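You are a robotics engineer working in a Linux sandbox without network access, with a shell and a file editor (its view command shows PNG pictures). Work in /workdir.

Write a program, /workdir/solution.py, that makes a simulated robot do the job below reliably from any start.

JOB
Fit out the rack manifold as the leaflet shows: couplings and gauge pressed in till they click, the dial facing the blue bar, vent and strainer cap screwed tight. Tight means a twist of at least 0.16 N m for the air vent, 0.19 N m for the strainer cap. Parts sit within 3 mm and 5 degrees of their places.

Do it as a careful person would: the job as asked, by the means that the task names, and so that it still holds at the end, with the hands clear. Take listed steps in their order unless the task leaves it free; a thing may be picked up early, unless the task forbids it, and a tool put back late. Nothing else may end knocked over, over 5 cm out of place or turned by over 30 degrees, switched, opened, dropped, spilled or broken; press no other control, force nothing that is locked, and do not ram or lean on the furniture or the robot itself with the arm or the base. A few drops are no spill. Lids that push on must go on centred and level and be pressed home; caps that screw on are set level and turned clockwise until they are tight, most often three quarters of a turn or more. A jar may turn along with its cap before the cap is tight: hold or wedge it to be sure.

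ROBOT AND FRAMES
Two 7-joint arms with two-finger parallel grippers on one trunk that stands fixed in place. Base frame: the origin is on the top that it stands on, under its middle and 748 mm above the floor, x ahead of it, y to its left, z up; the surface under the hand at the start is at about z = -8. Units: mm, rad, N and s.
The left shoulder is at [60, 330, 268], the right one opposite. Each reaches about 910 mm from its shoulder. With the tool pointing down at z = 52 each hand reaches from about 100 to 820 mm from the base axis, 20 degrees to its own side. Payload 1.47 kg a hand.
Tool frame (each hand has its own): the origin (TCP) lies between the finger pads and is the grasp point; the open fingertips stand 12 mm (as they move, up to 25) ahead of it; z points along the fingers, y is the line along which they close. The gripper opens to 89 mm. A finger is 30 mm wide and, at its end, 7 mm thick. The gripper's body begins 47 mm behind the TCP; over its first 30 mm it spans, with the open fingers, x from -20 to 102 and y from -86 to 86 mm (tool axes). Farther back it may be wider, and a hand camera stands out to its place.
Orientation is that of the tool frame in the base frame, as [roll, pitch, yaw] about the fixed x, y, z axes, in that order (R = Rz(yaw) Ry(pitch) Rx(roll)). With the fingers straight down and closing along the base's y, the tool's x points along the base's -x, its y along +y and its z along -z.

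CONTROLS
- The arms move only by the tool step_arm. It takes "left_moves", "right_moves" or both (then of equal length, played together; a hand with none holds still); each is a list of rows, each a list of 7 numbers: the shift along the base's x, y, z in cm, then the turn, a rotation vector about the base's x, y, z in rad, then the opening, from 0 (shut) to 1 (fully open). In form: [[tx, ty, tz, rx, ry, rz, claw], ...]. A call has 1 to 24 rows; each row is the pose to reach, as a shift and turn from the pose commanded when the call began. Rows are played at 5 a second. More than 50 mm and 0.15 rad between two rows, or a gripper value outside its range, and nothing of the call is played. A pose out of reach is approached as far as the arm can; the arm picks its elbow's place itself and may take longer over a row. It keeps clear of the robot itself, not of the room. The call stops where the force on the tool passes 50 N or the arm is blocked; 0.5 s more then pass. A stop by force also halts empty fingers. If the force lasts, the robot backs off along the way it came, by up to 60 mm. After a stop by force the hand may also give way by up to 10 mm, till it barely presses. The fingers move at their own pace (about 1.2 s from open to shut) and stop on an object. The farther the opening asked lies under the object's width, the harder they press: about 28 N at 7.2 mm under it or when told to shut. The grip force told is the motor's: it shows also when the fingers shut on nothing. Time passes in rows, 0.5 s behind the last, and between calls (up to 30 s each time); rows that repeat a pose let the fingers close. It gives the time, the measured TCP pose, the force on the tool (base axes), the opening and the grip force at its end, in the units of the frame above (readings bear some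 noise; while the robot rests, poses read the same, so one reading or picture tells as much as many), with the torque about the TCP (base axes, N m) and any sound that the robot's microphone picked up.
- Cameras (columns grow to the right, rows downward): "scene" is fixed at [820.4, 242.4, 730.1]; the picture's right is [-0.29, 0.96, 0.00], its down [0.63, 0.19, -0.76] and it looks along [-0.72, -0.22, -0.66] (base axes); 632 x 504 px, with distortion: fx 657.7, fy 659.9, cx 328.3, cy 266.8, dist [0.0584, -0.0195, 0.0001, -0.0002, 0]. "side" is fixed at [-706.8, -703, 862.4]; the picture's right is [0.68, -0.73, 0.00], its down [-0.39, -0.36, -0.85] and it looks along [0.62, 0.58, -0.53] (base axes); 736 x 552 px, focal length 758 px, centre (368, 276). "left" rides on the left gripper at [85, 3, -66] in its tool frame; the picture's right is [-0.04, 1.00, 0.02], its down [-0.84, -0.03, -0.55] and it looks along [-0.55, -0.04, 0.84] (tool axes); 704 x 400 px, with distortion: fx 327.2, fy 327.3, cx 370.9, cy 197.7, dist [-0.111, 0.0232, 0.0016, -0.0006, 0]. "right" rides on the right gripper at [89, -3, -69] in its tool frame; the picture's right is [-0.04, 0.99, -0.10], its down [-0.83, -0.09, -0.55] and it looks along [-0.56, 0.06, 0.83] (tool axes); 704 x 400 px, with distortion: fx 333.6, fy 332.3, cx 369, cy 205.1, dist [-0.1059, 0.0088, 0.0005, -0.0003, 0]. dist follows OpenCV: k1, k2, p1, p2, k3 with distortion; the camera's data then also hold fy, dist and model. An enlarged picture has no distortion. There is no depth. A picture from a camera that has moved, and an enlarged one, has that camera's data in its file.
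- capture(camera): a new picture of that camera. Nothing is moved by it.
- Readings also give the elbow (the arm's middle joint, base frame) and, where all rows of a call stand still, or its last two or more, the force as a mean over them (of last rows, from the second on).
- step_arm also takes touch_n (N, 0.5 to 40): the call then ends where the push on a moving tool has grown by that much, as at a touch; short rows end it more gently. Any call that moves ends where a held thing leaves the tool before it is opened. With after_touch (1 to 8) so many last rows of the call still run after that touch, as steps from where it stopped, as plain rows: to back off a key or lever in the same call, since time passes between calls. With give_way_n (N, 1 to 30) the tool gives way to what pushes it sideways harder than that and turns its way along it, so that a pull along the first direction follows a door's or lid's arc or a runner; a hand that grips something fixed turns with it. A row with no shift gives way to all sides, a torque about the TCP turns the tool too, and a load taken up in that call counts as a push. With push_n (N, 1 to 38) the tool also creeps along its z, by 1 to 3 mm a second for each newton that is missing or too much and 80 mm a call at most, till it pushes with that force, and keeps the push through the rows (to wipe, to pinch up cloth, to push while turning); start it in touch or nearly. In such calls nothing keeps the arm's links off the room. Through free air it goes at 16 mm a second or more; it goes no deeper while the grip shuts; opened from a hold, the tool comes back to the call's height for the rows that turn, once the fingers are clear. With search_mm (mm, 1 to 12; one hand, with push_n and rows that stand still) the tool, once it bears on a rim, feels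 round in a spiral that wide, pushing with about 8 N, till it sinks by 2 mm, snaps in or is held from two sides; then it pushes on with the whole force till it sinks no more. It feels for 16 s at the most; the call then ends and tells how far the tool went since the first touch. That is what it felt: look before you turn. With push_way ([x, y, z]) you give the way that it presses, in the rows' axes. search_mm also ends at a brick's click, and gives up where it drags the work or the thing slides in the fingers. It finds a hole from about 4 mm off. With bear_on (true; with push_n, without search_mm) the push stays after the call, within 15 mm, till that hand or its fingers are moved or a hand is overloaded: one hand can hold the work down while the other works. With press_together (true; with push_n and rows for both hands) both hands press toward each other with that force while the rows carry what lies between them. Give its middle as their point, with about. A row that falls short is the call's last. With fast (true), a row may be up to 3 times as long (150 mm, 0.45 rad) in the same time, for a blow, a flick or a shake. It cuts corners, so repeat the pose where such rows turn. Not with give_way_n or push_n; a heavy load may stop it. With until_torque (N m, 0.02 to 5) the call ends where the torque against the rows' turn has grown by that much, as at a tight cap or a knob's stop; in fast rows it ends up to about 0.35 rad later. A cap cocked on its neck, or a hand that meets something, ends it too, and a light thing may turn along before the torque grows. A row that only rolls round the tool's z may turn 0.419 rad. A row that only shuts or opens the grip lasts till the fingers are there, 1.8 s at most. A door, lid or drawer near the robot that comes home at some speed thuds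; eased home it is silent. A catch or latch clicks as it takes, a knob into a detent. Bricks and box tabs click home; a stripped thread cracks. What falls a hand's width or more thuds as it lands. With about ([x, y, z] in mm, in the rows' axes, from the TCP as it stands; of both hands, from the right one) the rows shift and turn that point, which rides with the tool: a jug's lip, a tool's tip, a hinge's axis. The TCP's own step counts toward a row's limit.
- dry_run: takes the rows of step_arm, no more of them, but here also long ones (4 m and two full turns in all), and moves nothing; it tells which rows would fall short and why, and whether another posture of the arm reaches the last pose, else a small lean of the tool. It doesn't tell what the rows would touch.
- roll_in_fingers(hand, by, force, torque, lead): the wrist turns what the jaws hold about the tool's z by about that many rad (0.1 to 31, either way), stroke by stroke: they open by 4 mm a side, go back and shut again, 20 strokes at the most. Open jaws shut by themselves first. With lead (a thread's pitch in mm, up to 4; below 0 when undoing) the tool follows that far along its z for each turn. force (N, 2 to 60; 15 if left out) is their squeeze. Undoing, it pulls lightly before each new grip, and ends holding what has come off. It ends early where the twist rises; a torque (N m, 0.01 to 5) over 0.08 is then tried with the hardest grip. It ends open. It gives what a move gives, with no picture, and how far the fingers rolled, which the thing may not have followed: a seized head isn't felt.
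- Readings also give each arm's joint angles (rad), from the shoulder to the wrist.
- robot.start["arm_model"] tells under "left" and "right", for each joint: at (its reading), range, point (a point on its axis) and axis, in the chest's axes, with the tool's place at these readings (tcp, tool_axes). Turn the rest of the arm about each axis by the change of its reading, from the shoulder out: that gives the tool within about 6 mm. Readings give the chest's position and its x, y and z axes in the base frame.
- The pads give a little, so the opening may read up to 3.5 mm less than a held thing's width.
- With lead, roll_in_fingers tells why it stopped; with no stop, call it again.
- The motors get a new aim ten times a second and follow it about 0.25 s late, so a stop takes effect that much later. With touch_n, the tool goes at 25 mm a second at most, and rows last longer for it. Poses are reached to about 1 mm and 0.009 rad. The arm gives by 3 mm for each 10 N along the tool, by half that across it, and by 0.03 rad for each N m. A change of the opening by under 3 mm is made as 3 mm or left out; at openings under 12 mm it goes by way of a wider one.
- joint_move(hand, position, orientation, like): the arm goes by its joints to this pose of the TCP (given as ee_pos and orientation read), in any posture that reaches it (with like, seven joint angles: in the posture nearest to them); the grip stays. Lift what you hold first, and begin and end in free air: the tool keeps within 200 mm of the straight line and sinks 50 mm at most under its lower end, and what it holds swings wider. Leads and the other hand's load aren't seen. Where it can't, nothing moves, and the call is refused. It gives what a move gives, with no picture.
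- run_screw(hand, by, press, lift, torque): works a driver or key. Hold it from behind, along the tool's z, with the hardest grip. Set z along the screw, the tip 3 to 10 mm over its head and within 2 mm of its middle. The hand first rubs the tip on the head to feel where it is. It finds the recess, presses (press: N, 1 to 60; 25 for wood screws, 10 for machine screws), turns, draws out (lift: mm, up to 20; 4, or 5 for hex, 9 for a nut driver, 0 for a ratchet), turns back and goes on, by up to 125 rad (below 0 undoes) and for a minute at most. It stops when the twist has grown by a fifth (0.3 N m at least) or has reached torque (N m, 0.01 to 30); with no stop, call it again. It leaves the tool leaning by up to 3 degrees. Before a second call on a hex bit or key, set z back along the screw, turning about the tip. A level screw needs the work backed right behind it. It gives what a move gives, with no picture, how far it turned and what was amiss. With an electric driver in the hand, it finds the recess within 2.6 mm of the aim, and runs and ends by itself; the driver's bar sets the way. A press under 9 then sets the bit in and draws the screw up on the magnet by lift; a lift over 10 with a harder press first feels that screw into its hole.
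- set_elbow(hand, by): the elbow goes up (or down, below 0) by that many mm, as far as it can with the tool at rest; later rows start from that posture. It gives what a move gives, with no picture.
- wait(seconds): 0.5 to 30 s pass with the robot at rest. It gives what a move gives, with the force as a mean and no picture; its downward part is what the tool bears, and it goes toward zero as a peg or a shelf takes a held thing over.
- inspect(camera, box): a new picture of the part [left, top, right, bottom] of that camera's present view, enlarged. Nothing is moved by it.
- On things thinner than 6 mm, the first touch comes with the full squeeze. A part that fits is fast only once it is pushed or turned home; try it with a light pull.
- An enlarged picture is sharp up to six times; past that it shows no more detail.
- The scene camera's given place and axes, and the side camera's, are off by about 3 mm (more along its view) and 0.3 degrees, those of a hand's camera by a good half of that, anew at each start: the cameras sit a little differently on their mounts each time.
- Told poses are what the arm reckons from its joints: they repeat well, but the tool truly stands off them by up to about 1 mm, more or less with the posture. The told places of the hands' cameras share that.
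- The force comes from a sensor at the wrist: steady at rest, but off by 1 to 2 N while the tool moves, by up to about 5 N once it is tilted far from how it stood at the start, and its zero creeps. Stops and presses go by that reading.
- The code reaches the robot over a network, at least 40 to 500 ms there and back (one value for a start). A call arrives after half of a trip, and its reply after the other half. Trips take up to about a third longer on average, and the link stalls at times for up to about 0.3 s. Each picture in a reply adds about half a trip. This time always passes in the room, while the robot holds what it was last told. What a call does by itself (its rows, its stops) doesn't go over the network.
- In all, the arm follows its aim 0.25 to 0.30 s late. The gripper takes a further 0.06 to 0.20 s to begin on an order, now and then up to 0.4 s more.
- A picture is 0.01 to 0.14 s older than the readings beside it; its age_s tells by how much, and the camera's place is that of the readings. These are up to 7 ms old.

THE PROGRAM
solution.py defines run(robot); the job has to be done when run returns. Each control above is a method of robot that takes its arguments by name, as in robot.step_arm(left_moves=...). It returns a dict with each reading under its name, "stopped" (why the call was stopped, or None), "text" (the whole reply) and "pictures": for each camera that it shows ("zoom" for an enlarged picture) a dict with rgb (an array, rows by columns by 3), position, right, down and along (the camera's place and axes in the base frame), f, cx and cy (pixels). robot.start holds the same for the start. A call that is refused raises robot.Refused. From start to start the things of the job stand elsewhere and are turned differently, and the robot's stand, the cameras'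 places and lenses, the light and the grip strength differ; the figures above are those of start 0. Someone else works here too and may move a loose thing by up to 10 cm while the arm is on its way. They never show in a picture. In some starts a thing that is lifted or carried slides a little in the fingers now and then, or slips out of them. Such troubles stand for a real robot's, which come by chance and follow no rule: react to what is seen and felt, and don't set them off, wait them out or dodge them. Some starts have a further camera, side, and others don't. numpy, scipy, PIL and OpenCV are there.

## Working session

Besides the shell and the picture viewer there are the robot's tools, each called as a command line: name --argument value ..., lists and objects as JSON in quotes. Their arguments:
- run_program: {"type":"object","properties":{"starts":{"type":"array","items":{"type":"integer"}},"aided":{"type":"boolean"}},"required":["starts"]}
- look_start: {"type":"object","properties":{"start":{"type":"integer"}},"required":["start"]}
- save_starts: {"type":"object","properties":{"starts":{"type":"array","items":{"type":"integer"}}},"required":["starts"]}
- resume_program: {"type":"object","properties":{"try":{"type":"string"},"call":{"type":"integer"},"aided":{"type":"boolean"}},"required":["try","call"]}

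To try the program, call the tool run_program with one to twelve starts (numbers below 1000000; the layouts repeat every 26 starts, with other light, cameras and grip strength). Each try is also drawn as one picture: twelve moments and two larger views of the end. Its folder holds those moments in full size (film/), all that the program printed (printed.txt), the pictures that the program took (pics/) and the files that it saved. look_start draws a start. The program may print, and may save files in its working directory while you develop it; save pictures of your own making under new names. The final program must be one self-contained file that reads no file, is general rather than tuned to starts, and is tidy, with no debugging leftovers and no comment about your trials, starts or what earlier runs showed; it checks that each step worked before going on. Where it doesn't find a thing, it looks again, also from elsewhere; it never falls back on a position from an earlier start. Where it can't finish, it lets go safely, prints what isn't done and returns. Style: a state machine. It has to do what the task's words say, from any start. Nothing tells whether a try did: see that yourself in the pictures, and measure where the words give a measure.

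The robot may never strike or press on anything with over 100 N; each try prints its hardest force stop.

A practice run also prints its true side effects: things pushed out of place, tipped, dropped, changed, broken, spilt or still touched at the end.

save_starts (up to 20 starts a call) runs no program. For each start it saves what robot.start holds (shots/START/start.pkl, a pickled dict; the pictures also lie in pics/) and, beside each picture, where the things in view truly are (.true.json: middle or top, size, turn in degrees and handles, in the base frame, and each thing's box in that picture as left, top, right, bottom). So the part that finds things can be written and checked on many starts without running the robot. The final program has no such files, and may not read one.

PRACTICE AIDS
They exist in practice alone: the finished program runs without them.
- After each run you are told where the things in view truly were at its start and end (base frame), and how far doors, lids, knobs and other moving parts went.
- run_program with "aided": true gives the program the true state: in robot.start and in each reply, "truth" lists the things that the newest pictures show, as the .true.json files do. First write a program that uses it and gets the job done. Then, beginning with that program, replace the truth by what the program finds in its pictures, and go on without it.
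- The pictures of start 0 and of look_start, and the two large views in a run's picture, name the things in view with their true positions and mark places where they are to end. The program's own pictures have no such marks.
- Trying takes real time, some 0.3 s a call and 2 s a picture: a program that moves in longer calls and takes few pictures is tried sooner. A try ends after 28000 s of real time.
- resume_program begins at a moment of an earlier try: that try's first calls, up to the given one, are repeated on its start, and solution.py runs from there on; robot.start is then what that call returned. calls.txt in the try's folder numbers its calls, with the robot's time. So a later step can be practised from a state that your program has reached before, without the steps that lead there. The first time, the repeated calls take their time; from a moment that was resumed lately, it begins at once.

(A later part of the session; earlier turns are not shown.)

```bash
cd /workdir && cat src/30_view.py src/40_rig.py
```

```text
# ----------------------------------------------------------------------------
# Pictures
# ----------------------------------------------------------------------------
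USUAL_BENCH_TONES = (-0.5, -0.08, 4.95)


def ramp(value, low, high):
    """Rises from 0 at `low` to 1 at `high` (or falls, where `high` is the smaller)."""
    return np.clip((value - low) / (high - low), 0, 1)


def sample(image, pixels, outside=0.0):
    return ndimage.map_coordinates(image, [pixels[..., 1], pixels[..., 0]], order=1, cval=outside)


def disc(radius):
    return cv2.getStructuringElement(cv2.MORPH_ELLIPSE, (2 * radius + 1,) * 2)


def lattice(low, high, pitch, height):
    """Level grid of places; its rows run along x, its columns along y."""
    x, y = np.meshgrid(np.arange(low[0], high[0], pitch), np.arange(low[1], high[1], pitch), indexing="ij")
    return np.stack([x, y, np.full_like(x, height)], -1)


class View:
    """A picture and the camera that took it."""

    def __init__(self, picture, camera, correction):
        self.camera = camera
        self.rgb = np.ascontiguousarray(picture["rgb"], np.uint8)
        axes = np.stack([picture["right"], picture["down"], picture["along"]], 1)
        self.told = pose_of(Rotation.from_matrix(axes).as_matrix(), picture["position"])
        self.pose = self.told @ correction
        self.focal = np.array([picture["f"], picture.get("fy", picture["f"])], float)
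        self.middle = np.array([picture["cx"], picture["cy"]]) - 0.5
        self.distortion = np.array(picture.get("dist", np.zeros(5)), float)
        self.size = np.array(self.rgb.shape[1::-1])
        self.robot_balls = np.empty((0, 4))
        self.bench_tones = USUAL_BENCH_TONES

    @property
    def eye(self):
        return self.pose[:3, 3]

    def depth(self, points):
        return (points - self.eye) @ self.pose[:3, 2]

    def project(self, points):
        local = (np.asarray(points, float) - self.eye) @ self.pose[:3, :3]
        x, y = np.moveaxis(local[..., :2] / np.maximum(local[..., 2:], 1), -1, 0)
        if self.distortion.any():
            k1, k2, p1, p2, k3 = self.distortion
            r2 = np.minimum(x * x + y * y, 3)
            grow = 1 + r2 * (k1 + r2 * (k2 + r2 * k3))
            skew = 2 * np.clip(p1 * y + p2 * x, -0.02, 0.02)
            x, y = x * (grow + skew) + p2 * r2, y * (grow + skew) + p1 * r2
        return np.stack([x, y], -1) * self.focal + self.middle

    def shows(self, points, border=0):
        pixels = self.project(points)
        return ((pixels >= border) & (pixels <= self.size - 1 - border)).all(-1) & (self.depth(points) > 20)

    def rays(self, pixels):
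        flat = ((np.asarray(pixels, float) - self.middle) / self.focal).reshape(-1, 1, 2)
        flat = cv2.undistortPointsIter(flat, np.eye(3), self.distortion, None, None, (cv2.TERM_CRITERIA_COUNT, 9, 0))
        flat = flat.reshape(np.shape(pixels))
        return flat @ self.pose[:3, :2].T + self.pose[:3, 2]

    def on_level(self, pixels, height):
        rays = self.rays(pixels)
        return self.eye + rays * (height - self.eye[2]) / np.minimum(rays[..., 2:], -1e-3)

    def flat(self, image, places, outside=0.0):
        """The values of an image of this view at a grid of places."""
        pixels = self.project(places).astype(np.float32)
        pixels[self.depth(places) < 20] = -9
        return cv2.remap(image, pixels, None, cv2.INTER_LINEAR, borderValue=outside)

    @cached_property
    def grey(self):
        return self.rgb.mean(2, dtype=np.float32)

    def tones(self):
        """Logarithms of red over green, of blue over green, and of green."""
        red, green, blue = np.moveaxis(np.log(cv2.GaussianBlur(self.rgb + np.float32(12), (0, 0), 0.5)), -1, 0)
        return red - green, blue - green, green

    @cached_property
    def colours(self):
        """For each colour, how much each pixel is of it, from 0 to 255."""
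        warm, cool, light = self.tones()
        bench_warm, bench_cool, bench_light = self.bench_tones
        lit = ramp(light + np.maximum(np.maximum(warm, cool), 0) - bench_light, -1.2, -0.9)
        red = lit * ramp(warm - np.abs(cool), 0.3, 0.7)
        blue = lit * ramp(cool - bench_cool, 0.1, 0.25) * ramp(cool - warm - bench_cool + bench_warm, 0.1, 0.45)
        green = lit * ramp(cool - bench_cool, -0.12, -0.26) * ramp(warm, -0.15, -0.3)
        brass = lit * ramp(cool - bench_cool / 2, -0.22, -0.42) * ramp(warm, -0.3, -0.15) * (1 - red)
        dull = np.maximum(1 - red - blue - green - brass, 0)
        bench = lit * dull * ramp(warm / bench_warm, 0.35, 0.65)
        nearby = cv2.blur(bench * (light - bench_light), (121, 121)) / (cv2.blur(bench, (121, 121)) + 0.02)
        dark = (dull - bench) * ramp(light - bench_light - nearby, -0.1, -0.3)
        shares = {"red": red, "blue": blue, "green": green, "brass": brass, "bench": bench, "dark": dark,
                  "grey": dull - bench, "any": 1 - bench}
        return {name: np.uint8(255 * share) for name, share in shares.items()}


class Cover:
    """Where known things, given as solids with their colours, and the robot stand in a picture."""

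    def __init__(self, view, coloured_solids, bench):
        step = 3
        rays = view.rays(np.stack(np.meshgrid(*(np.arange(0, side, step) for side in view.size)), -1))
        ways = unit(rays).astype(np.float32)
        depth = np.full(rays.shape[:2], np.inf, np.float32)
        front = np.full(rays.shape[:2], "", "U5")

        def sighted(centre, radius):
            offset = np.float32(centre - view.eye)
            if norm(offset) < radius:
                return np.nonzero(depth)
            return np.nonzero(ways @ offset > np.sqrt(offset @ offset - radius ** 2))

        def enter(where, depths, colour):
            front[tuple(index[depths < depth[where]] for index in where)] = colour
            depth[where] = np.minimum(depth[where], depths)

        def spread(image, shrink):
            return shrink(image, 2, origin=-1).repeat(step, 0).repeat(step, 1)[:view.size[1], :view.size[0]]

        for solid, colour in coloured_solids:
            where = sighted(solid.centre, norm(solid.extent))
            depths = solid.hit(view.eye, rays[where])
            depths[depths * np.minimum(rays[where][:, 2], -1e-6) < bench - 1 - view.eye[2]] = np.inf
            enter(where, depths, colour or "any")
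        for ball in view.robot_balls + [0, 0, 0, 2.5]:
            if norm(ball[:3] - view.eye) > ball[3] + 10 and view.depth(ball[:3]) > -ball[3]:
                enter(sighted(ball[:3], ball[3]), view.depth(ball[:3]), "any")
        self.depth = spread(depth, ndimage.minimum_filter)
        # For each colour, where the known things may show it themselves.
        self.explains = {name: np.isfinite(self.depth) for name in ("grey", "dark", "any")}
        for name in ("red", "blue", "green", "brass"):
            self.explains[name] = spread((front == name) | (front == "any"), ndimage.maximum_filter)


def bench_tones(views, places):
    """The tones of the blue-green bench top as one camera renders it, from places where most is bare."""
    tones = np.concatenate([np.transpose([sample(tone, view.project(places[view.shows(places)]))
                                          for tone in view.tones()]) for view in views])
    tones = tones[(tones[:, 0] < -0.12) & (tones[:, 2] > 4.1)]
    return np.median(tones, 0) if len(tones) > 50 else USUAL_BENCH_TONES
# ----------------------------------------------------------------------------
# The robot's controls
# ----------------------------------------------------------------------------
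TOUCH = 3.0  # N


class Setback(Exception):
    """A step did not work as it should."""


class Refusal(Setback):
    """The robot did not take a call."""


def rows_through(start, goals, step=30.0, swing=0.12):
    """Poses, at most `step` mm and `swing` rad apart, that lead straight from goal to goal."""
    poses = []
    for goal in goals:
        shift, spin = (goal - start)[:3, 3], turn_between(start, goal)
        count = max(1, int(np.ceil(max(norm(shift) / step, norm(spin) / swing))))
        poses += [shifted(turned(start, spin * k / count), shift * k / count) for k in range(1, count + 1)]
        start = goal
    return poses


class Rig:
    """Sends the calls and keeps the latest readings and the commanded poses."""

    def __init__(self, robot):
        self.robot = robot
        self.readings = dict(robot.start)
        chest_axes = Rotation.from_matrix(np.array(self.readings["chest axes"]).T).as_matrix()
        chest = pose_of(chest_axes, self.readings["chest position"])
        self.arms = {hand: Arm(self.readings["arm_model"][hand], chest) for hand in HANDS}
        self.aim = {hand: self.pose(hand) for hand in HANDS}
        self.jaws = {hand: self.opening(hand) for hand in HANDS}
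        self.lenses = dict(self.readings["pictures"])
        for camera in HANDS + ("scene",):
            if camera not in self.lenses:
                self.lenses[camera] = robot.capture(camera=camera)["pictures"][camera]
        self.corrections = {camera: np.eye(4) for camera in self.lenses}
        self.bench_tones = {camera: USUAL_BENCH_TONES for camera in self.lenses}
        self.mounts = {hand: inverse(self.pose(hand)) @ View(self.lenses[hand], hand, np.eye(4)).told
                       for hand in HANDS}
        self.sounds = []

    def pose(self, hand):
        axes = Rotation.from_euler("xyz", self.readings[hand + "_orientation"]).as_matrix()
        return pose_of(axes, self.readings[hand + "_ee_pos"])

    def height(self, hand):
        return self.readings[hand + "_ee_pos"][2]

    def joints(self, hand):
        return np.array(self.readings[hand + "_joint angles"])

    def opening(self, hand):
        return self.readings[hand + "_width"]

    def force(self, hand):
        return np.array(self.readings[hand + "_force"])

    def torque(self, hand):
        return np.array(self.readings[hand + "_ft_torque"])

    def balls(self, hand):
        """Balls (x, y, z, radius) that cover an arm and its hand as they stand."""
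        arm = self.arms[hand]
        centres, radii = arm.link_balls(*arm.chain(self.joints(hand)[None])[:2])
        tool = np.vstack([palm_balls(self.mounts[hand]), finger_balls(self.opening(hand))])
        return np.vstack([np.c_[centres[0], radii], np.c_[carry(self.pose(hand), tool[:, :3]), tool[:, 3]]])

    def call(self, control, **arguments):
        try:
            reply = getattr(self.robot, control)(**arguments)
        except self.robot.Refused as refusal:
            raise Refusal(f"{control} was refused: {refusal}") from None
        self.readings.update(reply)
        if reply.get("heard"):
            self.sounds.append(str(reply["heard"]))
        DBG.call(self, control, arguments, reply)  #DBG
        return reply

    def follow(self, hand, poses, **options):
        """Moves through the poses, one a row. Tells whether the move was stopped on its way."""
        claw = float(np.clip(self.jaws[hand] / FULL_OPENING, 0, 1))
        for first in range(0, len(poses), 24):
            start, part = self.aim[hand], poses[first:first + 24]
            rows = [[*((pose - start)[:3, 3] / 10).tolist(), *turn_between(start, pose).tolist(), claw]
                    for pose in part]
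            reply = self.call("step_arm", **{hand + "_moves": rows}, **options)
            short = any("out of reach" in key for key in reply)
            self.aim[hand] = self.pose(hand) if reply["stopped"] or short else part[-1]
            if reply["stopped"]:
                return True
            if short and norm((self.pose(hand) - part[-1])[:3, 3]) > 2:
                raise Setback(f"the {hand} arm fell short of its pose")
        return False

    def glide(self, hand, goal, step=30.0, swing=0.12, rest=0, **options):
        """Moves straight to a pose. Tells whether the move was stopped on its way."""
        return self.follow(hand, rows_through(self.aim[hand], [goal], step, swing) + [goal] * rest, **options)

    def move(self, hand, goal, step=30.0, rest=0):
        """Moves straight to a pose through free air."""
        if self.glide(hand, goal, step, rest=rest):
            raise Setback(f"the {hand} arm was stopped on its way")

    def rise(self, hand, by, step=30.0):
        self.move(hand, shifted(self.aim[hand], by * UP), step)

    def lower(self, hand, goal, height, step):
        """Feels its way to `height` above a pose, making up for what the arm misses its aim by. True at a touch."""
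        pose = self.pose(hand)
        aim = shifted(turned(self.aim[hand], turn_between(pose, goal)), (goal - pose)[:3, 3] + height * UP)
        return self.glide(hand, aim, step, rest=1, touch_n=TOUCH)

    def set_jaws(self, hand, opening):
        self.jaws[hand] = float(np.clip(opening, 0, FULL_OPENING))
        self.follow(hand, [self.aim[hand]] * 3)

    def swing(self, hand, joints, goal):
        """Moves by the joints to a pose, in the posture nearest to the given one."""
        angles = Rotation.from_matrix(goal[:3, :3]).as_euler("xyz")
        reply = self.call("joint_move", hand=hand, position=goal[:3, 3].tolist(), orientation=angles.tolist(),
                          like=joints.tolist())
        self.aim[hand] = self.pose(hand) if reply["stopped"] else goal
        if reply["stopped"]:
            raise Setback(f"the {hand} arm was stopped: {reply['stopped']}")

    def bear(self, hand, push, zero, contact):
        """Shifts the aim so that the tool bears straight down on `contact` with `push` N and no side force."""
        missing = push * UP - (self.force(hand) - zero)
        lever = (contact - self.pose(hand)[:3, 3]) / 1000
        change = -self.arms[hand].compliance(self.joints(hand)) @ np.r_[missing, np.cross(lever, missing)]
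        return self.glide(hand, shifted(turned(self.aim[hand], change[3:]), change[:3]), step=2.5, rest=2)

    def search(self, hand, reach, push):
        """Feels round for a hole under what the hand holds. Gives what the robot tells of it."""
        row = [0.0] * 6 + [self.jaws[hand] / FULL_OPENING]
        reply = self.call("step_arm", **{hand + "_moves": [row] * 4}, search_mm=reach, push_n=push, push_way=[0, 0, -1])
        self.aim[hand] = self.pose(hand)
        return reply["stopped"] or ""

    def view_of(self, picture, camera):
        view = View(picture, camera, self.corrections[camera])
        view.robot_balls = np.vstack([self.balls(hand) for hand in HANDS])
        view.bench_tones = self.bench_tones[camera]
        return view

    def look(self, camera):
        view = self.view_of(self.call("capture", camera=camera)["pictures"][camera], camera)
        DBG.view(view)  #DBG
        return view

    def blind_view(self, camera):
        """The camera's present geometry, without a new picture."""
        view = self.view_of(self.lenses[camera], camera)
        if camera in HANDS:
            view.pose = self.pose(camera) @ self.mounts[camera] @ self.corrections[camera]
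        return view

    def zoom(self, camera, points, border):
        """An enlarged picture that shows the points and `border` mm around them."""
        whole, points = self.blind_view(camera), np.atleast_2d(points)
        pixels = whole.project(points)
        spare = (border * whole.focal[0] / np.maximum(whole.depth(points), 20))[:, None]
        low = np.clip((pixels - spare).min(0), 0, whole.size - 16)
        high = np.clip((pixels + spare).max(0) + 1, low + 16, whole.size)
        box = [int(value) for value in (*low, *high)]
        view = self.view_of(self.call("inspect", camera=camera, box=box)["pictures"]["zoom"], camera)
        DBG.view(view)  #DBG
        return view
```

```bash
cd /workdir && cat src/50_plan.py src/70_room.py
```

```text
# ----------------------------------------------------------------------------
# Planning of clear postures and ways
# ----------------------------------------------------------------------------
TRAVEL_GAP = 10.0


class NoWay(Setback):
    """No clear way was found; nothing has moved."""


def ball_gap(centres, radii, other_centres, other_radii):
    squares = ((centres ** 2).sum(-1)[..., :, None] + (other_centres ** 2).sum(-1)[..., None, :]
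               - 2 * centres @ np.swapaxes(other_centres, -1, -2))
    return (np.sqrt(np.maximum(squares, 0)) - radii[:, None] - other_radii).min((-1, -2))


class Planner:
    """Plans for one arm, with its jaws at a given opening and perhaps a load, among given solids."""

    def __init__(self, rig, hand, solids, opening=None, load=None, other_parked=False):
        self.rig, self.hand, self.arm, self.solids = rig, hand, rig.arms[hand], solids
        opening = max(rig.opening(hand), rig.jaws[hand]) if opening is None else opening
        palm = palm_balls(rig.mounts[hand]) + [0, 0, 0, 3]
        load = np.empty((0, 4)) if load is None else load
        self.tool = np.vstack([palm, finger_balls(opening), load])
        fingers = [(0, side * (opening / 2 + out), tip_reach(opening) - back, 20)
                   for side in (-1, 1) for out, back in ((4, 12), (30, 65))]
        self.rough_tool = np.vstack([palm[8:], fingers, load])
        self.columns = [Drum(arm.shoulder * [1, 1, 0], arm.shoulder, 70) for arm in rig.arms.values()]
        partner = rig.arms[other(hand)]
        posture = park_posture(partner) if other_parked else rig.joints(other(hand))
        points, directions, tool = partner.chain(posture[None])
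        centres, radii = partner.link_balls(points, directions)
        self.partner = (np.vstack([centres[0], carry(tool[0], [[20, 0, -110], [0, 0, -30]])]), np.r_[radii, 100, 90])

    @staticmethod
    def placed(poses, balls):
        return balls[:, :3] @ np.swapaxes(poses[:, :3, :3], 1, 2) + poses[:, None, :3, 3]

    def tool_gap(self, poses, enough=20.0):
        """Gap between the hand alone and the room, for each pose."""
        return clearance(self.solids, self.placed(poses, self.tool), self.tool[:, 3], enough)

    def gap(self, joints):
        """Gap between the whole arm and everything else, for each posture."""
        points, directions, poses = self.arm.chain(joints)
        links, link_radii = self.arm.link_balls(points, directions)
        outer = np.concatenate([links[:, 11:], self.placed(poses, self.rough_tool)], 1)
        radii = np.r_[link_radii[11:], self.rough_tool[:, 3]]
        own = np.min([clearance(self.columns, outer, radii, 20.0),
                      ball_gap(outer[:, 2:], radii[2:], links[:, :6], link_radii[:6]) - 18,
                      ball_gap(outer[:, 8:], radii[8:], links[:, 9:12], link_radii[9:12]) - 10,
                      ball_gap(outer, radii, *self.partner) - 14,
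                      ball_gap(links[:, 5:11], link_radii[5:11], *self.partner) - 14], 0)
        room = np.minimum(self.tool_gap(poses), clearance(self.solids, links[:, 5:], link_radii[5:] + 10, 20.0))
        return np.where(own > 0, room, np.minimum(room, own))

    def trace(self, joints, ways):
        """Follows ways (one a row, each a series of poses) from postures.

        Gives the postures at their ends and the least gap on each; below 0 where the arm cannot follow.
        """
        joints, least = joints.copy(), np.full(len(joints), np.inf)
        for k in range(ways.shape[1]):
            rows = np.flatnonzero(least > 0)
            if not len(rows):
                break
            found, reached = self.arm.solve(ways[rows, k], joints[rows])
            smooth = reached & (self.arm.room(found) > JOINT_MARGIN) & (np.abs(found - joints[rows]).max(1) < 0.7)
            joints[rows] = found
            least[rows] = np.minimum(least[rows], np.where(smooth, self.gap(found), -1))
        return joints, least

    def reach(self, poses, lift=0.0):
        """Clear postures that come straight down by `lift` onto the poses.

        Gives the index of the pose, the posture above it and a cost, one entry a posture.
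        """
        poses = np.asarray(poses).reshape(-1, 4, 4)
        nothing = np.empty(0, int), np.empty((0, 7)), np.empty(0)
        clear = np.flatnonzero(self.tool_gap(poses, 1.0) > 0) if len(poses) else []
        if not len(clear):
            return nothing
        index, joints = self.arm.postures(poses[clear])
        if not len(index):
            return nothing
        gap = self.gap(joints)
        index, joints, gap = clear[index[gap > 0]], joints[gap > 0], gap[gap > 0]
        cost = self.arm.strain(joints) + 2 * ramp(gap, 6, 0)
        if lift and len(index):
            ways = np.repeat(poses[index, None], 4, 1)
            ways[:, :, 2, 3] += lift * np.array([0.15, 0.4, 0.7, 1])
            joints, least = self.trace(joints, ways)
            index, joints, cost = index[least > 0], joints[least > 0], cost[least > 0]
        if not len(index):
            return nothing
        free = self.gap(joints) > 0.5 * TRAVEL_GAP
        return index[free], joints[free], np.maximum(cost, self.arm.strain(joints))[free]

    def effort(self, joints):
        """A cost for the way from the present posture."""
        return 0.12 * norm((joints - self.rig.joints(self.hand)) * [1, 1, 1, 1, 0.8, 0.8, 0.5])

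    def raised(self, joints):
        """Postures with the tool ever higher above where `joints` has it."""
        pose, found = self.arm.chain(joints[None])[2][0], [joints]
        for height in (50, 120, 200, 280):
            posture, reached = self.arm.solve(shifted(pose, height * UP)[None], found[-1][None])
            if not reached[0]:
                break
            found.append(posture[0])
        return found[1:]

    def way(self, goal):
        """Postures that lead from the present one to `goal`, joined by straight lines in joint space."""
        start = self.rig.joints(self.hand)
        ends = np.array([start, goal])
        end_gaps = self.gap(ends)
        upright = []
        for place, joints in zip(self.arm.chain(ends)[2][:, :3, 3], ends):
            swing = self.arm.sense * heading(place - self.arm.shoulder)
            upright += [[swing, -0.25, 0, 1.75, roll, 1.55, joints[6]] for roll in (0, joints[4])]
        nodes = np.array([start, goal, *self.raised(start), *self.raised(goal), *upright])
        chance = np.random.default_rng(0)
        checked = {}
        for extra in (0, 40, 80, 120):
            share = chance.random((extra, 1))
            strewn = (nodes[chance.integers(len(nodes), size=extra)] * share
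                      + nodes[chance.integers(len(nodes), size=extra)] * (1 - share) + chance.normal(0, 0.3, (extra, 7)))
            fresh = strewn if extra else nodes[2:]
            fresh = fresh[(self.arm.room(fresh) > JOINT_MARGIN) & (self.gap(fresh) > TRAVEL_GAP)]
            nodes = np.vstack([nodes if extra else ends, fresh])
            route = self.shortest_clear_route(nodes, end_gaps, checked)
            if route:
                return list(nodes[route[1:]])
        raise NoWay(f"no clear way for the {self.hand} arm")

    def shortest_clear_route(self, nodes, end_gaps, checked):
        """The shortest route from node 0 to node 1; an edge is checked only once a route would use it."""
        lengths = norm((nodes[:, None] - nodes) * [1, 1, 1, 1, 0.6, 0.6, 0.3]) + 0.4
        for _ in range(150):
            for (a, b), clear in checked.items():
                if not clear:
                    lengths[a, b] = lengths[b, a] = np.inf
            before = dijkstra(lengths, indices=0, return_predecessors=True)[1]
            if before[1] < 0:
                return None
            route = [1]
            while route[0]:
                route.insert(0, int(before[route[0]]))
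            for a, b in zip(route, route[1:]):
                if (a, b) not in checked:
                    span = np.abs(nodes[b] - nodes[a]).max()
                    share = np.linspace(0, 1, int(span / 0.03) + 2)
                    need = np.full(len(share), TRAVEL_GAP)
                    for node, distance in ((a, share * span), (b, (1 - share) * span)):
                        if node < 2:
                            need = np.minimum(need, end_gaps[node] - 1 + 15 * distance)
                    checked[a, b] = (self.gap(nodes[a] + share[:, None] * (nodes[b] - nodes[a])) >= need).all()
                if not checked[a, b]:
                    break
            else:
                return route
        return None

    def legs(self, start, goal):
        """Cuts a line in joint space into legs on which the tool keeps near a straight line."""
        share = np.linspace(0, 1, 13)[:, None]
        places = self.arm.chain(start + share * (goal - start))[2][:, :3, 3]
        bow = norm(places - (places[0] + share * (places[-1] - places[0]))).max()
        dip = places[[0, -1], 2].min() - places[:, 2].min()
        if bow < 150 and dip < 35 and np.abs(goal - start).max() < 2.4:
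            return [goal]
        middle = (start + goal) / 2
        return self.legs(start, middle) + self.legs(middle, goal)

    def steer(self, goal, pose):
        """Leads the tool row by row along the line to a posture, leaving the elbow to the robot."""
        start = self.rig.joints(self.hand)
        share = np.linspace(0, 1, int(np.abs(goal - start).sum() / 0.1) + 2)[1:, None]
        poses = list(self.arm.chain(start + share * (goal - start))[2])
        if self.rig.follow(self.hand, rows_through(self.rig.aim[self.hand], poses[:-1] + [pose])):
            raise Setback(f"the {self.hand} arm was stopped on its way")

    def travel(self, goal, pose=None):
        """Brings the arm to the posture `goal` (and the tool exactly to `pose`) on a clear way."""
        for _ in range(5):
            stops = [self.rig.joints(self.hand)] + self.way(goal)
            legs = [leg for a, b in zip(stops, stops[1:]) for leg in self.legs(a, b)]
            ends = list(self.arm.chain(np.array(legs))[2])
            ends[-1] = ends[-1] if pose is None else pose
            for leg, end in zip(legs, ends):
                try:
                    self.rig.swing(self.hand, leg, end)
                except Refusal:
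                    DBG.log("refused", leg.round(2))  #DBG
                    self.steer(leg, end)
                if leg is legs[-1]:
                    return
                if np.abs(self.rig.joints(self.hand) - leg).max() > 0.35:
                    DBG.log("posture off", (self.rig.joints(self.hand) - leg).round(2), leg.round(2))  #DBG
                    break
        raise Setback(f"the {self.hand} arm does not take the planned posture")


def park_posture(arm):
    """High up and turned outward, away from the work and from the other arm."""
    return np.array([arm.sense * np.sign(arm.shoulder[1]) * 2.3, -0.1, 0, 1.3, 0, 1.9, 0])


# ----------------------------------------------------------------------------
# What is known of the room
# ----------------------------------------------------------------------------
MAP_PITCH = 4.0
TALLEST_THING = 295.0
TALLEST_STRAY = 150.0


class Room:
    """The bench with the manifold, the parts and whatever else stands on it."""

    def __init__(self, rig):
        self.stand = stand_solids(rig.arms.values())
        self.plates = foot_plates(rig.arms.values())
        self.bench = -7.0
        self.manifold = None
        self.leaflet = []
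        self.loose = []
        self.carried = []
        self.in_ports = {}
        self.cells = lattice([-400, -1100], [1100, 1100], MAP_PITCH, self.bench)
        self.bare = np.zeros(self.cells.shape[:2], bool)
        self.unknown = [Box(np.eye(4), [260, -2000, -50], [2000, 2000, TALLEST_THING]),
                        Box(np.eye(4), [-2000, -2000, -50], [2000, 2000, TALLEST_STRAY])]

    def set_manifold(self, manifold):
        self.manifold = manifold
        self.cells[..., 2] = self.bench = manifold.pose[2, 3]

    def coloured_fixtures(self):
        return ([(solid, "any") for solid in self.stand + self.leaflet]
                + (self.manifold.coloured_solids() if self.manifold else []))

    def fixtures(self):
        return [solid for solid, _ in self.coloured_fixtures()]

    def cover(self, view, without=None):
        fitted = [item for part in self.in_ports.values() if part is not without for item in part.coloured_solids(2)]
        return Cover(view, self.coloured_fixtures() + fitted + [(plate, "dark") for plate in self.plates], self.bench)

    def things(self, without=None):
        """All that stands on the bench."""
        parts = [part for part in (*self.loose, *self.in_ports.values()) if part is not without]
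        return self.fixtures() + self.unknown + [solid for part in parts for solid in part.solids(1.0)]

    def solids(self, without=None):
        """All that a hand has to keep clear of."""
        return self.things(without) + [Box(np.eye(4), [-2000, -2000, -500], [2000, 2000, self.bench])]

    def map_bench(self, view, cover):
        """Marks where a picture shows the bare bench."""
        bright = view.tones()[2] > view.bench_tones[2] - 0.8
        shown = (view.colours["bench"] > 200) & bright & np.isinf(cover.depth)
        self.bare |= view.flat(cv2.erode(shown.astype(np.uint8), disc(1)), self.cells) > 0

    def is_bare(self, places):
        return sample(self.bare * 1.0, (places - self.cells[0, 0])[..., 1::-1] / MAP_PITCH) > 0.5

    def find_leaflet(self):
        """The leaflet leans back from the longest straight edge that ends the bare bench behind the red bar."""
        grid = lattice([-600, 60], [600, 420], MAP_PITCH, 0)
        edges = []
        for angle in np.arange(-0.4, 0.4, 0.02):
            frame = turned(self.manifold.pose, angle * UP)
            bare = self.is_bare(carry(frame, grid))
            blocked = ndimage.uniform_filter1d(bare * 1.0, 25, axis=1, origin=-12) < 0.1
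            counts = (bare[:, :-27] & ~bare[:, 2:-25] & blocked[:, 2:-25]).sum(0)
            column = int(counts.argmax())
            edges.append((counts[column], frame, column, ndimage.binary_closing(~bare[:, column + 4], iterations=2)))
        count, frame, column, covered = max(edges, key=lambda edge: edge[0])
        DBG.log("leaflet", count * MAP_PITCH, grid[0, column, 1])  #DBG
        if count * MAP_PITCH > 200:
            runs = ndimage.label(covered)[0]
            ends = grid[runs == np.bincount(runs)[1:].argmax() + 1, 0, 0][[0, -1]]
            width = min(np.ptp(ends), 480)
            face = frame @ pose_of(turn(-np.radians(30) * EX), [0, grid[0, column, 1], 0])
            self.leaflet = [Box(face, [ends[0] - 6, -3, -60], [ends[1] + 6, 0.4 * width, 0.74 * width + 10])]

    def footprint(self, solids, spare):
        """The cells that lie under or near the solids."""
        marked = np.zeros(self.bare.shape, np.uint8)
        for solid in solids:
            low, high = ((solid.centre + side * solid.extent - self.cells[0, 0]) / MAP_PITCH for side in (-1, 1))
            window = tuple(slice(max(int(low[k]), 0), max(int(high[k]) + 2, 0)) for k in (0, 1))
            for height in (0, 10, 30, 55, 95):
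                marked[window] |= solid.distance(self.cells[window] + height * UP) < MAP_PITCH / 2
        return cv2.dilate(marked, disc(int(spare / MAP_PITCH))) > 0

    def map_unknown(self):
        """Takes all that is neither known nor seen to be bare for an obstacle; the wider, the taller."""
        unknown = (~self.bare & ~self.footprint(self.fixtures() + self.plates, 24)).astype(np.uint8)
        self.unknown = []
        for radius, height in ((2, 60), (7, TALLEST_STRAY if self.leaflet else TALLEST_THING)):
            marked = cv2.morphologyEx(unknown, cv2.MORPH_OPEN, disc(radius)) > 0
            self.unknown.append(Heap(marked, self.cells[0, 0], MAP_PITCH, self.bench + height))

    def lacking(self, kind):
        """How many parts of a kind are not accounted for."""
        known = [*self.loose, *self.in_ports.values(), *self.carried]
        return list(STEPS.values()).count(kind) - sum(part.kind is kind for part in known)

    def note_parts(self, sights, wanted=None):
        """Brings the list of loose parts up to date with pictures, each a view and its cover.

        Gives the parts that they show. Parts of the kind `wanted` are looked for even if none is lacking.
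        """
        fixtures = self.fixtures()
        matches = {part: support(part, sights)[1] for part in self.loose}
        self.loose = [part for part, match in matches.items() if match is None or match > 0.3]
        kinds = [kind for kind in dict.fromkeys(STEPS.values()) if kind is wanted or self.lacking(kind) > 0]
        candidates = []
        for view, cover in sights:
            guesses = [part for part in self.loose if view.shows(part.centre)]
            guesses += [guess for kind in kinds for guess in spot_parts(view, cover, kind, self.manifold.scale, self.bench)
                        if norm(guess.centre - self.manifold.pose[:3, 3]) < 700]
            for guess in guesses:
                part = confirm_part(view, cover, guess, fixtures)
                gain, match = support(part, sights) if part else (0, 0)
                if gain > 0 and (match is None or match > 0.5):
                    likely = guess in self.loose or part.rest == part.kind.rests[0]
                    candidates.append((gain * (1 if likely else 0.75), part))
        shown = []
        for _, part in sorted(candidates, key=lambda candidate: -candidate[0]):
            sight = (part.centre - sights[0][0].eye)[None]
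            hidden = len(sights) == 1 and any(np.isfinite(solid.hit(sights[0][0].eye, sight)[0])
                                              for better in shown for solid in better.solids())
            if hidden or any(part.collides_with(better) for better in shown):
                continue
            same = [known for known in self.loose if known not in shown and (
                norm(known.centre - part.centre) < 32 if known.kind is part.kind else known.collides_with(part))]
            if same or self.lacking(part.kind) > 0:
                known = min(same, key=lambda known: norm(known.centre - part.centre), default=part)
                known.kind, known.pose = part.kind, part.pose
                known.marks = part.marks  #DBG
                self.loose += [] if same else [part]
                shown.append(known)
        self.bare |= self.footprint([solid for part in shown for solid in part.solids()], 16)
        return shown

    def take_in(self, views, wanted=None):
        """Learns from pictures of the same moment. Gives the loose parts that they show."""
        sights = [(view, self.cover(view)) for view in views]
        shown = self.note_parts(sights, wanted)
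        for sight in sights:
            self.map_bench(*sight)
        self.map_unknown()
        return shown
```

```bash
cd /workdir && cat src/60_manifold.py src/65_parts.py
```

```text
# ----------------------------------------------------------------------------
# The manifold
# ----------------------------------------------------------------------------
# Its frame lies on the bench: x runs along the bars toward the gauge's end, y toward the red bar.
# Each port: the middle and the radius of its mouth, at scale 1.
PORTS = {
    "red 1": (-100, 30, 60.5, 6.7), "red 2": (-50, 30, 60.5, 6.7), "red 3": (0, 30, 60.5, 6.7),
    "blue 1": (-100, -30, 60.5, 6.7), "blue 2": (-50, -30, 60.5, 6.7), "blue 3": (0, -30, 60.5, 6.7),
    "vent": (136, -30, 60.5, 6.1), "gauge": (104.3, 30, 60.5, 6.7), "well": (68, -30, 81.2, 13.0),
}


class Manifold:
    def __init__(self, x, y, z, yaw, scale):
        self.numbers = np.array([x, y, z, yaw, scale], float)
        self.pose, self.scale = pose_of(turn(yaw * UP), [x, y, z]), scale

    def at(self, points):
        return carry(self.pose, np.asarray(points, float) * self.scale)

    def mouth(self, port):
        return self.at(PORTS["well" if port in ("strainer", "cap") else port][:3])

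    def coloured_solids(self):
        """The bars with their end caps, straps, feet and bosses, and the two holders that belong to it."""
        boxes = []
        for colour, v in (("red", 30), ("blue", -30)):
            boxes += [((-127, v - 18, 38), (163, v + 18, 44), "grey"), ((-127, v - 18, 0), (163, v + 18, 38), colour),
                      ((-138, v - 19, 0), (-127, v + 19, 45), colour), ((163, v - 19, 0), (174, v + 19, 45), colour)]
        for u in (-76, 34):
            boxes += [((u - 5, -50, 0), (u + 5, 50, 46), "grey"), ((u - 11, -71, 0), (u + 11, 71, 9), "dark")]
        solids = [(Box(self.pose, *np.multiply(corners, self.scale)), colour) for *corners, colour in boxes]
        for name, (u, v, top, _) in PORTS.items():
            radius = self.scale * (17 if name == "well" else 12.5)
            solids.append((Drum(self.at([u, v, 30]), self.at([u, v, top]), radius), "grey"))
        for middle, half in (((-280, -19.5, 0), (73, 46, 16)), ((304, 30, 0), (60, 23, 16))):
            half = np.multiply(half, self.scale)
            solids.append((Box(self.pose, middle - half, middle + half), "dark"))
        return solids


def dark_spots(view, height):
    """Places on a level plane where the picture shows a small dark hole in a bright rim."""
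    pitch = 1.25
    corners = view.on_level(view.size * [[0, 0], [1, 0], [0, 1], [1, 1]], height)[:, :2]
    low, high = (np.clip(bound, [-100, -850], [1050, 850]) for bound in (corners.min(0), corners.max(0)))
    if (high - low).min() < 100:
        return np.empty((0, 2))
    places = lattice(low, high, pitch, height)
    grey = np.log(view.flat(view.grey, places, 255) + 25)
    rim = cv2.morphologyEx(grey, cv2.MORPH_CLOSE, disc(7))
    _, _, stats, centres = cv2.connectedComponentsWithStats(((rim - grey > 0.7) & (rim > 4.7)).astype(np.uint8))
    width, length, area = stats[:, 2:].T * [[pitch], [pitch], [pitch ** 2]]
    good = (np.minimum(width, length) > 7) & (np.maximum(width, length) < 19) & (area > 0.58 * width * length)
    return low + centres[good, ::-1] * pitch


def find_manifold(view, bench):
    """The manifold whose pattern of ports and end caps fits the picture best, and how well it does."""
    height = bench + PORTS["vent"][2]
    spots = dark_spots(view, height) @ [1, 1j]
    model = np.array([complex(u, v) for name, (u, v, _, _) in PORTS.items() if name != "well"])
    a, b = np.nonzero(~np.eye(len(spots), dtype=bool))
    warm, cool, _ = view.tones()
    red, blue = ramp(warm - np.maximum(cool, 0), 0.4, 0.7), ramp(cool, 0.2, 0.4) * ramp(cool - warm, 0.3, 0.6)
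    best, best_score = None, 0.0
    for first, second in ((0, 5), (2, 3), (1, 7), (4, 6)):
        factor = (spots[b] - spots[a]) / (model[second] - model[first])
        fits = np.abs(np.abs(factor) - 1.03) < 0.14
        for origin, stretch in zip((spots[a] - factor * model[first])[fits], factor[fits]):
            misses = np.abs((origin + stretch * model)[:, None] - spots).min(1)
            if (misses < 5).sum() < 5:
                continue
            guess = Manifold(origin.real, origin.imag, height - PORTS["vent"][2] * abs(stretch),
                             np.angle(stretch), abs(stretch))
            score = ramp(misses, 7, 3).sum()
            for shown, v in ((red, 30), (blue, -30)):
                for u in (-134, 171):
                    cap = guess.at([(u + du, v + dv, 45) for du in (-3, 0, 3) for dv in (-8, 8)])
                    score += sample(shown, view.project(cap)).max()
            if score > best_score:
                best, best_score = guess, score
    return best, best_score


def fit_circle(points):
    """Centre, radius and spread of a circle through level points; strays count little."""
    weights = np.ones(len(points))
    for _ in range(5):
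        terms = np.c_[2 * points, np.ones(len(points))] * weights[:, None]
        *centre, rest = np.linalg.lstsq(terms, (points ** 2).sum(1) * weights, rcond=None)[0]
        radius = np.sqrt(max(rest + np.dot(centre, centre), 0))
        misses = np.abs(norm(points - centre) - radius)
        weights = 1 / (1 + (misses / (0.1 + 2 * np.median(misses))) ** 2)
    return np.array(centre), radius, np.percentile(misses, 80)


def see_mouth(view, manifold, port):
    """Where the picture shows the middle of an empty port's mouth, on the mouth's level; or None."""
    centre, radius = manifold.mouth(port), PORTS[port][3] * manifold.scale
    ways = np.array([level(angle) for angle in around(36)])
    steps = np.linspace(0, radius + 7, 60)
    if not view.shows(centre + ways * (radius + 2), 2).all() or unit(view.eye - centre)[2] < 0.6:
        return None
    for _ in range(3):
        rays = sample(view.grey, view.project(centre + ways[:, None] * steps[:, None]))
        dark, bright = np.percentile(rays[:, steps < radius], 25), np.median(rays.max(1))
        edge = dark + 0.3 * (bright - dark)
        first = (rays > edge).argmax(1)
        rows = np.flatnonzero(first)
        if bright < 1.8 * dark + 20 or len(rows) < 27:
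            return None
        before, after = rays[rows, first[rows] - 1], rays[rows, first[rows]]
        reach = steps[1] * (first[rows] - (after - edge) / (after - before))
        shift, found, spread = fit_circle(ways[rows, :2] * reach[:, None])
        centre = centre + [*shift, 0]
    grain = view.depth(centre) / view.focal[0]
    good = abs(found - radius) < 0.8 + 0.8 * grain and spread < 0.2 + 0.25 * grain
    DBG.note("mouth", port=port, r=found / manifold.scale, spread=spread, grain=grain, good=good)  #DBG
    return centre if good and norm(centre - manifold.mouth(port)) < 7 else None


def correction_of(numbers):
    return pose_of(turn(numbers[3:]), numbers[:3])


def adjust(manifold, views, glimpses):
    """Fits the manifold and the true seat of each camera to the mouths that the pictures show.

    `glimpses` holds, for some views, the manifold as that view alone suggests it.
    Corrects the views; gives the manifold and the correction of each camera.
    """
    cameras = sorted({view.camera for view in views})
    doubt = np.array([[1.2, 1.2, 1.8, 0.003, 0.003, 0.003]]) * [[1 if camera in HANDS else 2] for camera in cameras]
    corrections = {}
    for _ in range(2):
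        sights = []
        for view in views:
            seen = {port: see_mouth(view, glimpses.get(view, manifold), port) for port in PORTS}
            seen = {port: place for port, place in seen.items() if place is not None}
            if len(seen) >= 3:
                sights.append((view, np.array([PORTS[port][:3] for port in seen]),
                               unit(carry(inverse(view.pose), list(seen.values())))))

        def misfit(numbers):
            guess, seats = Manifold(*numbers[:5]), numbers[5:].reshape(-1, 6)
            rows = [seats.ravel(), (numbers[:5] - manifold.numbers) / [20, 20, 20, 0.1, 0.1]]
            for view, mouths, rays in sights:
                k = cameras.index(view.camera)
                local = carry(inverse(view.told @ correction_of(seats[k] * doubt[k])), guess.at(mouths))
                miss = local - rays * norm(local)[:, None]
                noise = 0.12 + 0.25 * local[:, 2].mean() / view.focal[0]
                rows += [(miss - miss.mean(0)).ravel() / noise, miss.mean(0) / (0.15 + 0.001 * norm(local).mean())]
                view.miss = miss @ view.told[:3, :3].T; view.mouths = mouths  #DBG
            return np.concatenate(rows)

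        start = np.r_[manifold.numbers, np.zeros(doubt.size)]
        numbers = least_squares(misfit, start, loss="soft_l1", f_scale=1.5, x_scale="jac", max_nfev=15).x
        manifold, glimpses = Manifold(*numbers[:5]), {}
        corrections = dict(zip(cameras, map(correction_of, numbers[5:].reshape(-1, 6) * doubt)))
        for view in views:
            view.pose = view.told @ corrections[view.camera]
    return manifold, corrections
# ----------------------------------------------------------------------------
# The parts
# ----------------------------------------------------------------------------
# A part's frame lies at the end that goes into the port, with z along the part; a lying part has x upward.
@dataclass(frozen=True)
class Kind:
    """A kind of part. Lengths are in mm at the manifold's scale 1."""
    name: str
    sections: tuple  # from, to, radius and colour of each; the first is the one that it is spotted by
    side_grips: tuple  # for the lying part, the best first: where along it the pads take it, and its width there
    top_grip: tuple  # for the standing part: how far down the fingertips go, and its width there
    entry: float  # how deep it goes into its port without force
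    travel: float  # how much deeper it is then pressed or screwed
    twist: float = 0.0  # N m; what it has to be screwed in with
    rests: tuple = ("lying", "standing")  # how it can rest on the bench, the likeliest first
    head: tuple = ()  # place, radius and thickness of a round head whose faces look along x

    @property
    def length(self):
        return self.head[0] + self.head[1] if self.head else max(high for _, high, _, _ in self.sections)

    @property
    def girth(self):
        """Height of the lying part's axis."""
        return self.head[2] / 2 if self.head else max(radius for _, _, radius, _ in self.sections)


def coupling(colour):
    sections = ((27.5, 53.8, 10.9, colour), (0, 12.2, 6.3, "grey"), (12.2, 17.8, 10.8, "grey"),
                (17.8, 27.5, 9, "grey"), (50, 53.9, 7, None))
    return Kind(f"{colour} coupling", sections, tuple((along, 21.8) for along in (41, 34, 48, 25, 15, 8)), (32, 21.8), 6.4, 6.0)


RED, BLUE = coupling("red"), coupling("blue")
VENT = Kind("air vent", ((8, 42.2, 12, "brass"), (0, 8, 5.6, "brass"), (31, 42.2, 13.1, "brass"),
                         (42.2, 50, 4.6, "any")), ((33, 26), (27, 26), (20, 26), (40, 26), (12, 24)), (24, 26), 4.5, 4.0, 0.16)
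STRAINER = Kind("strainer", ((31.5, 36.4, 11.4, "green"), (0, 31.5, 11.2, "any"), (36.4, 47.2, 4.5, "green")),
                ((34, 22.8), (20, 22.8), (8, 22.8)), (38.5, 9), 34, 0, 0, ("standing", "lying"))
CAP = Kind("strainer cap", ((-1.5, 23.7, 20.7, "dark"),), ((18, 41.4), (11, 41.4)), (8, 41.4), 2.5, 3.0, 0.19, ("standing", "lying"))
GAUGE = Kind("gauge", ((12, 33, 7.4, "brass"), (0, 12, 6.3, "grey"), (12, 18.8, 9.6, "brass")),
             ((54.4, 44.2), (49, 44.2), (60, 44.2), (13, 19.2)), (50, 20.9), 11.4, 1.0, head=(54.4, 22.1, 20.9))
# The leaflet's steps, in their order.
STEPS = {"red 1": RED, "red 2": RED, "red 3": RED, "blue 1": BLUE, "blue 2": BLUE, "blue 3": BLUE,
         "strainer": STRAINER, "cap": CAP, "vent": VENT, "gauge": GAUGE}


class Part:
    def __init__(self, kind, scale, pose):
        self.kind, self.scale, self.pose = kind, scale, pose

    def at(self, along):
        return self.pose[:3, 3] + along * self.scale * self.pose[:3, 2]

    @property
    def centre(self):
        return self.at(self.kind.length / 2)

    @property
    def rest(self):
        return "standing" if self.pose[2, 2] > 0.7 else "lying"

    def placed(self, pose):
        return Part(self.kind, self.scale, pose)

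    def coloured_solids(self, spare=0.0):
        """Its solids, each with its colour; with None where it mirrors the bench or merges with its shadow."""
        ends = spare / self.scale
        solids = [(Drum(self.at(low - ends), self.at(high + ends), radius * self.scale + spare), colour)
                  for low, high, radius, colour in self.kind.sections]
        if self.kind.head:
            place, radius, thickness = self.kind.head
            faces, rim = ("grey", None) if self.rest == "lying" else (None, "grey")
            for colour, out in ((faces, 0.1), (rim, -0.1)):
                half = (thickness / 2 * self.scale + spare + out) * self.pose[:3, 0]
                head = Drum(self.at(place) - half, self.at(place) + half, radius * self.scale + spare - out)
                solids.append((head, colour))
        return solids

    def solids(self, spare=0.0):
        return [solid for solid, _ in self.coloured_solids(spare)]

    def balls(self):
        """Balls (x, y, z, radius) that roughly fill it."""
        kind = self.kind
        radius = min(kind.girth, kind.length / 2) - 1
        if kind.head or kind.girth > kind.length / 2:
            middle, reach = kind.head[:2] if kind.head else (kind.length / 2, kind.girth)
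            ring = (reach - radius) * np.array([level(angle) for angle in around(8)])
            balls = [(*offset, radius) for offset in (ring[:, ::-1] if kind.head else ring) + middle * UP]
        else:
            balls = [(0, 0, along, radius) for along in np.linspace(21, kind.length - radius - 1, 4)]
        if kind.length > 30:
            balls += [(0, 0, 6, 5), (0, 0, 21, 8)]
        balls = np.array(balls) * self.scale
        return np.c_[carry(self.pose, balls[:, :3]), balls[:, 3]]

    def collides_with(self, part):
        balls = part.balls()
        return clearance(self.solids(), balls[:, :3], balls[:, 3]) < -4


def resting(kind, scale, rest, place, angle, along):
    """A part at rest on the bench, with its point `along` straight above `place`."""
    if rest == "standing":
        return Part(kind, scale, pose_of(turn(angle * UP), place))
    foot = place + scale * (kind.girth * UP - along * level(angle))
    return Part(kind, scale, pose_of(axes_from(level(angle), UP), foot))


class Patch:
    """A square of a picture around a place, in which parts are drawn and compared with what it shows."""

    def __init__(self, view, cover, centre, reach, pitch):
        self.view, self.pitch = view, pitch
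        self.step = pitch * view.focal[0] / view.depth(centre)
        half = int(reach / pitch)
        self.corner = view.project(centre) - half * self.step
        self.pixels = self.corner + self.step * np.indices((2 * half + 1,) * 2).T
        self.rays = view.rays(self.pixels)
        column, row = np.moveaxis(np.clip(self.pixels.round(), 0, view.size - 1).astype(int), -1, 0)
        inside = ((self.pixels >= 0) & (self.pixels <= view.size - 1)).all(-1)
        self.cover = np.where(inside, cover.depth[row, column], 0)
        self.explained = {name: mask[row, column] for name, mask in cover.explains.items()}
        self.shown = {}

    def colour(self, name):
        if name not in self.shown:
            self.shown[name] = sample(self.view.colours[name], self.pixels) / 255
        return self.shown[name]

    def draw(self, part):
        """The part's depth at each point of the patch, and where it shows each of its colours."""
        solids, colours = zip(*part.coloured_solids())
        depths = np.array([solid.hit(self.view.eye, self.rays) for solid in solids])
        depth, front = depths.min(0), depths.argmin(0)
        return depth, {name: np.isfinite(depth) & (np.array(colours) == name)[front] for name in colours if name}

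    def gain(self, part):
        """The area (square mm) that only the part explains, less the area where it is contradicted."""
        depth, drawn = self.draw(part)
        total = 0.0
        for name, mask in drawn.items():
            votes = np.minimum(2 * self.colour(name) - 1, np.where(self.explained[name], 0.15, 1))
            total += votes[mask & (depth < self.cover)].sum() * (0.3 if name == "any" else 1)
        return total * self.pitch ** 2

    def judge(self, part):
        """The share of the part that is in view, how well its colours match, and how much clutter surrounds it."""
        depth, drawn = self.draw(part)
        seen, body = depth < self.cover, np.isfinite(depth)
        matches = [self.colour(name)[mask & seen].mean() + 0.2 * (name == "grey") for name, mask in drawn.items()
                   if (mask & seen).sum() > (0.5 if name == "any" else 0.12) * seen.sum()]
        away = ndimage.distance_transform_edt(~body) * self.pitch - 1.5 * self.pitch / self.step
        ring = (away > 1) & (away < 7)
        free = ring & np.isinf(self.cover)
        clutter = self.colour("any")[free].sum() / max(free.sum(), 0.5 * ring.sum(), 1)
        return seen.sum() / max(body.sum(), 1), min(matches, default=0.0), clutter

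    def fit(self, part, move, doubt):
        """The part moved to where it matches best. `move` makes a pose of numbers, each good to about `doubt`."""
        depth, drawn = self.draw(part)
        body = np.isfinite(depth)
        if not body.any():
            return part
        away, nearest = ndimage.distance_transform_edt(~body, return_indices=True)
        depth = depth[tuple(nearest)]
        coloured = np.any(list(drawn.values()), 0)[tuple(nearest)]
        weight = ramp(ndimage.gaussian_filter(coloured * 1.0, 1.4), 0.75, 1)
        used = (away < 5) & (weight > 0) & ~ndimage.binary_dilation(self.cover < depth, iterations=2)
        anchors = carry(inverse(part.pose), self.view.eye + self.rays[used] * depth[used, None])
        layers = [(ndimage.gaussian_filter(self.colour(name), 1.4),
                   ndimage.gaussian_filter(mask * 1.0, np.hypot(1.4, 0.6 / self.step))[used],
                   (weight * (mask | ~self.explained[name]))[used]) for name, mask in drawn.items()]

        def misfit(numbers):
            places = (self.view.project(carry(move(part, numbers * doubt), anchors)) - self.corner) / self.step
            return np.concatenate([(sample(shown, places) - wanted) * share for shown, wanted, share in layers]
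                                  + [0.3 * numbers])

        numbers = least_squares(misfit, np.zeros(len(doubt)), method="lm", ftol=1e-3, xtol=1e-3, max_nfev=40).x
        return part.placed(move(part, numbers * doubt))


def slide_on_bench(part, numbers):
    return shifted(turned(part.pose, numbers[2] * UP, part.centre), [*numbers[:2], 0])


def patch_for(view, cover, part, pitch):
    slant = norm(part.centre - view.eye) / view.depth(part.centre)
    reach = 1.1 * slant * part.scale * np.hypot(part.kind.length / 2, part.kind.girth)
    return Patch(view, cover, part.centre, reach + 8 + 4 * pitch, pitch)


def blots(view, cover, colour, area, bench):
    """The middles (pixels) of the unexplained blots of a colour that are very roughly of an area."""
    mask = ((view.colours[colour] > 127) & ~cover.explains[colour]).astype(np.uint8)
    _, _, stats, centres = cv2.connectedComponentsWithStats(cv2.morphologyEx(mask, cv2.MORPH_OPEN, disc(1)))
    places = view.on_level(centres, bench)
    shares = stats[:, 4] * (view.depth(places) / view.focal[0]) ** 2 / area
    return centres[(shares > 0.15) & (shares < 4) & (norm(places) < 1100)]


def spot_parts(view, cover, kind, scale, bench):
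    """Guesses at parts of a kind: for each blot of its colour, the best pose for each way to rest."""
    low, high, radius, colour = kind.sections[0]
    marks = [(colour, (low + high) / 2, 2 * radius * max(high - low, 2 * radius), kind.rests)]
    if kind.head:
        marks.append(("grey", kind.head[0], 2 * kind.head[1] * kind.head[2], ["standing"]))
    for colour, along, area, rests in marks:
        for pixel in blots(view, cover, colour, area, bench):
            patch = Patch(view, cover, view.on_level(pixel, bench + 15), 75, 2.5)
            if (patch.colour("any") * np.isinf(patch.cover)).mean() > 0.45:
                continue
            for rest in rests:
                angles = around(18) if rest == "lying" else around(6) / 2 if kind.head else [0]
                heights = [kind.girth] if rest == "lying" else [along] if kind.head else [along, high]
                places = [view.on_level(pixel, bench + height * scale) - height * scale * UP for height in heights]
                best = max((resting(kind, scale, rest, place, angle, along) for angle in angles for place in places),
                           key=patch.gain)
                if patch.gain(best) > (300 if colour in ("grey", "dark") else 0):
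                    yield best


def confirm_part(view, cover, part, fixtures):
    """The part fitted to a picture, or None if the picture does not bear it out."""
    grain = view.depth(part.centre) / view.focal[0]
    doubt = np.array([5, 5, 0.3 if part.rest == "lying" or part.kind.head else 0])
    for pitch in (2.2, 1.2, 0.7)[:2 if grain > 0.8 else 3]:
        patch = patch_for(view, cover, part, pitch)
        part = patch.fit(part, slide_on_bench, doubt)
    (in_view, match, clutter), gain, balls = patch.judge(part), patch.gain(part), part.balls()
    overlap = -clearance(fixtures, balls[:, :3], balls[:, 3])
    part.marks = in_view, match, clutter, gain, overlap  #DBG
    if DBG.off == "all": print("      ", view.n, part.kind.name, part.rest, part.centre, np.array(part.marks))  #DBG
    plain = in_view > 0.45 and match > 0.55 and clutter < 0.3 and gain > (400 if part.kind in (CAP, GAUGE) else 100)
    return part if plain and overlap < 2 + 1.5 * grain else None


def support(part, sights):
    """How well the pictures (each a view and its cover) bear a part out: the sum of their gains, and its match."""
    gains, matches = [], []
    for view, cover in sights:
        if view.shows(part.centre):
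            patch = patch_for(view, cover, part, 1.5)
            in_view, match, _ = patch.judge(part)
            gains.append(patch.gain(part))
            matches += [match] if in_view > 0.6 else []
    return sum(gains), np.mean(matches) if matches else None


def fit_in_hand(view, cover, part, tool):
    """A held part fitted to a picture, as it may have slid or pivoted between the pads; and how well it matches."""
    def slide(held, numbers):
        pivot = carry(tool, [0, 0, 15])
        return shifted(turned(held.pose, numbers[2] * tool[:3, 1], pivot), tool[:3, :3] @ [numbers[0], 0, numbers[1]])

    patch = Patch(view, cover, part.centre, 65, 1.5)
    part = max((part.placed(slide(part, [x, z, 0])) for x in (0, -5, 5, -10, 10) for z in (0, 5, 10)),
               key=lambda guess: patch.gain(guess) - 4 * norm(guess.centre - part.centre))
    for pitch in (1.2, 0.6, 0.5):
        patch = patch_for(view, cover, part, pitch)
        part = patch.fit(part, slide, np.array([3, 3, 0.05]))
    return part, patch.judge(part)[1]


def dial_marks(view, gauge):
    """The share of the gauge's face toward a camera that is taken up by fine dark marks."""
    place, radius, thickness = gauge.kind.head
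    side = np.sign((view.eye - gauge.at(place)) @ gauge.pose[:3, 0])
    grid = lattice([-radius, -radius], [radius, radius], 0.3, side * thickness / 2)
    face = view.flat(view.grey, gauge.at(place) + gauge.scale * grid[..., ::-1] @ gauge.pose[:3, :3].T)
    face = np.log(cv2.GaussianBlur(face, (0, 0), 0.8) + 10)
    marks = cv2.morphologyEx(face, cv2.MORPH_BLACKHAT, disc(5)) > 0.2
    return marks[norm(grid[..., :2]) < 0.75 * radius].mean()
```

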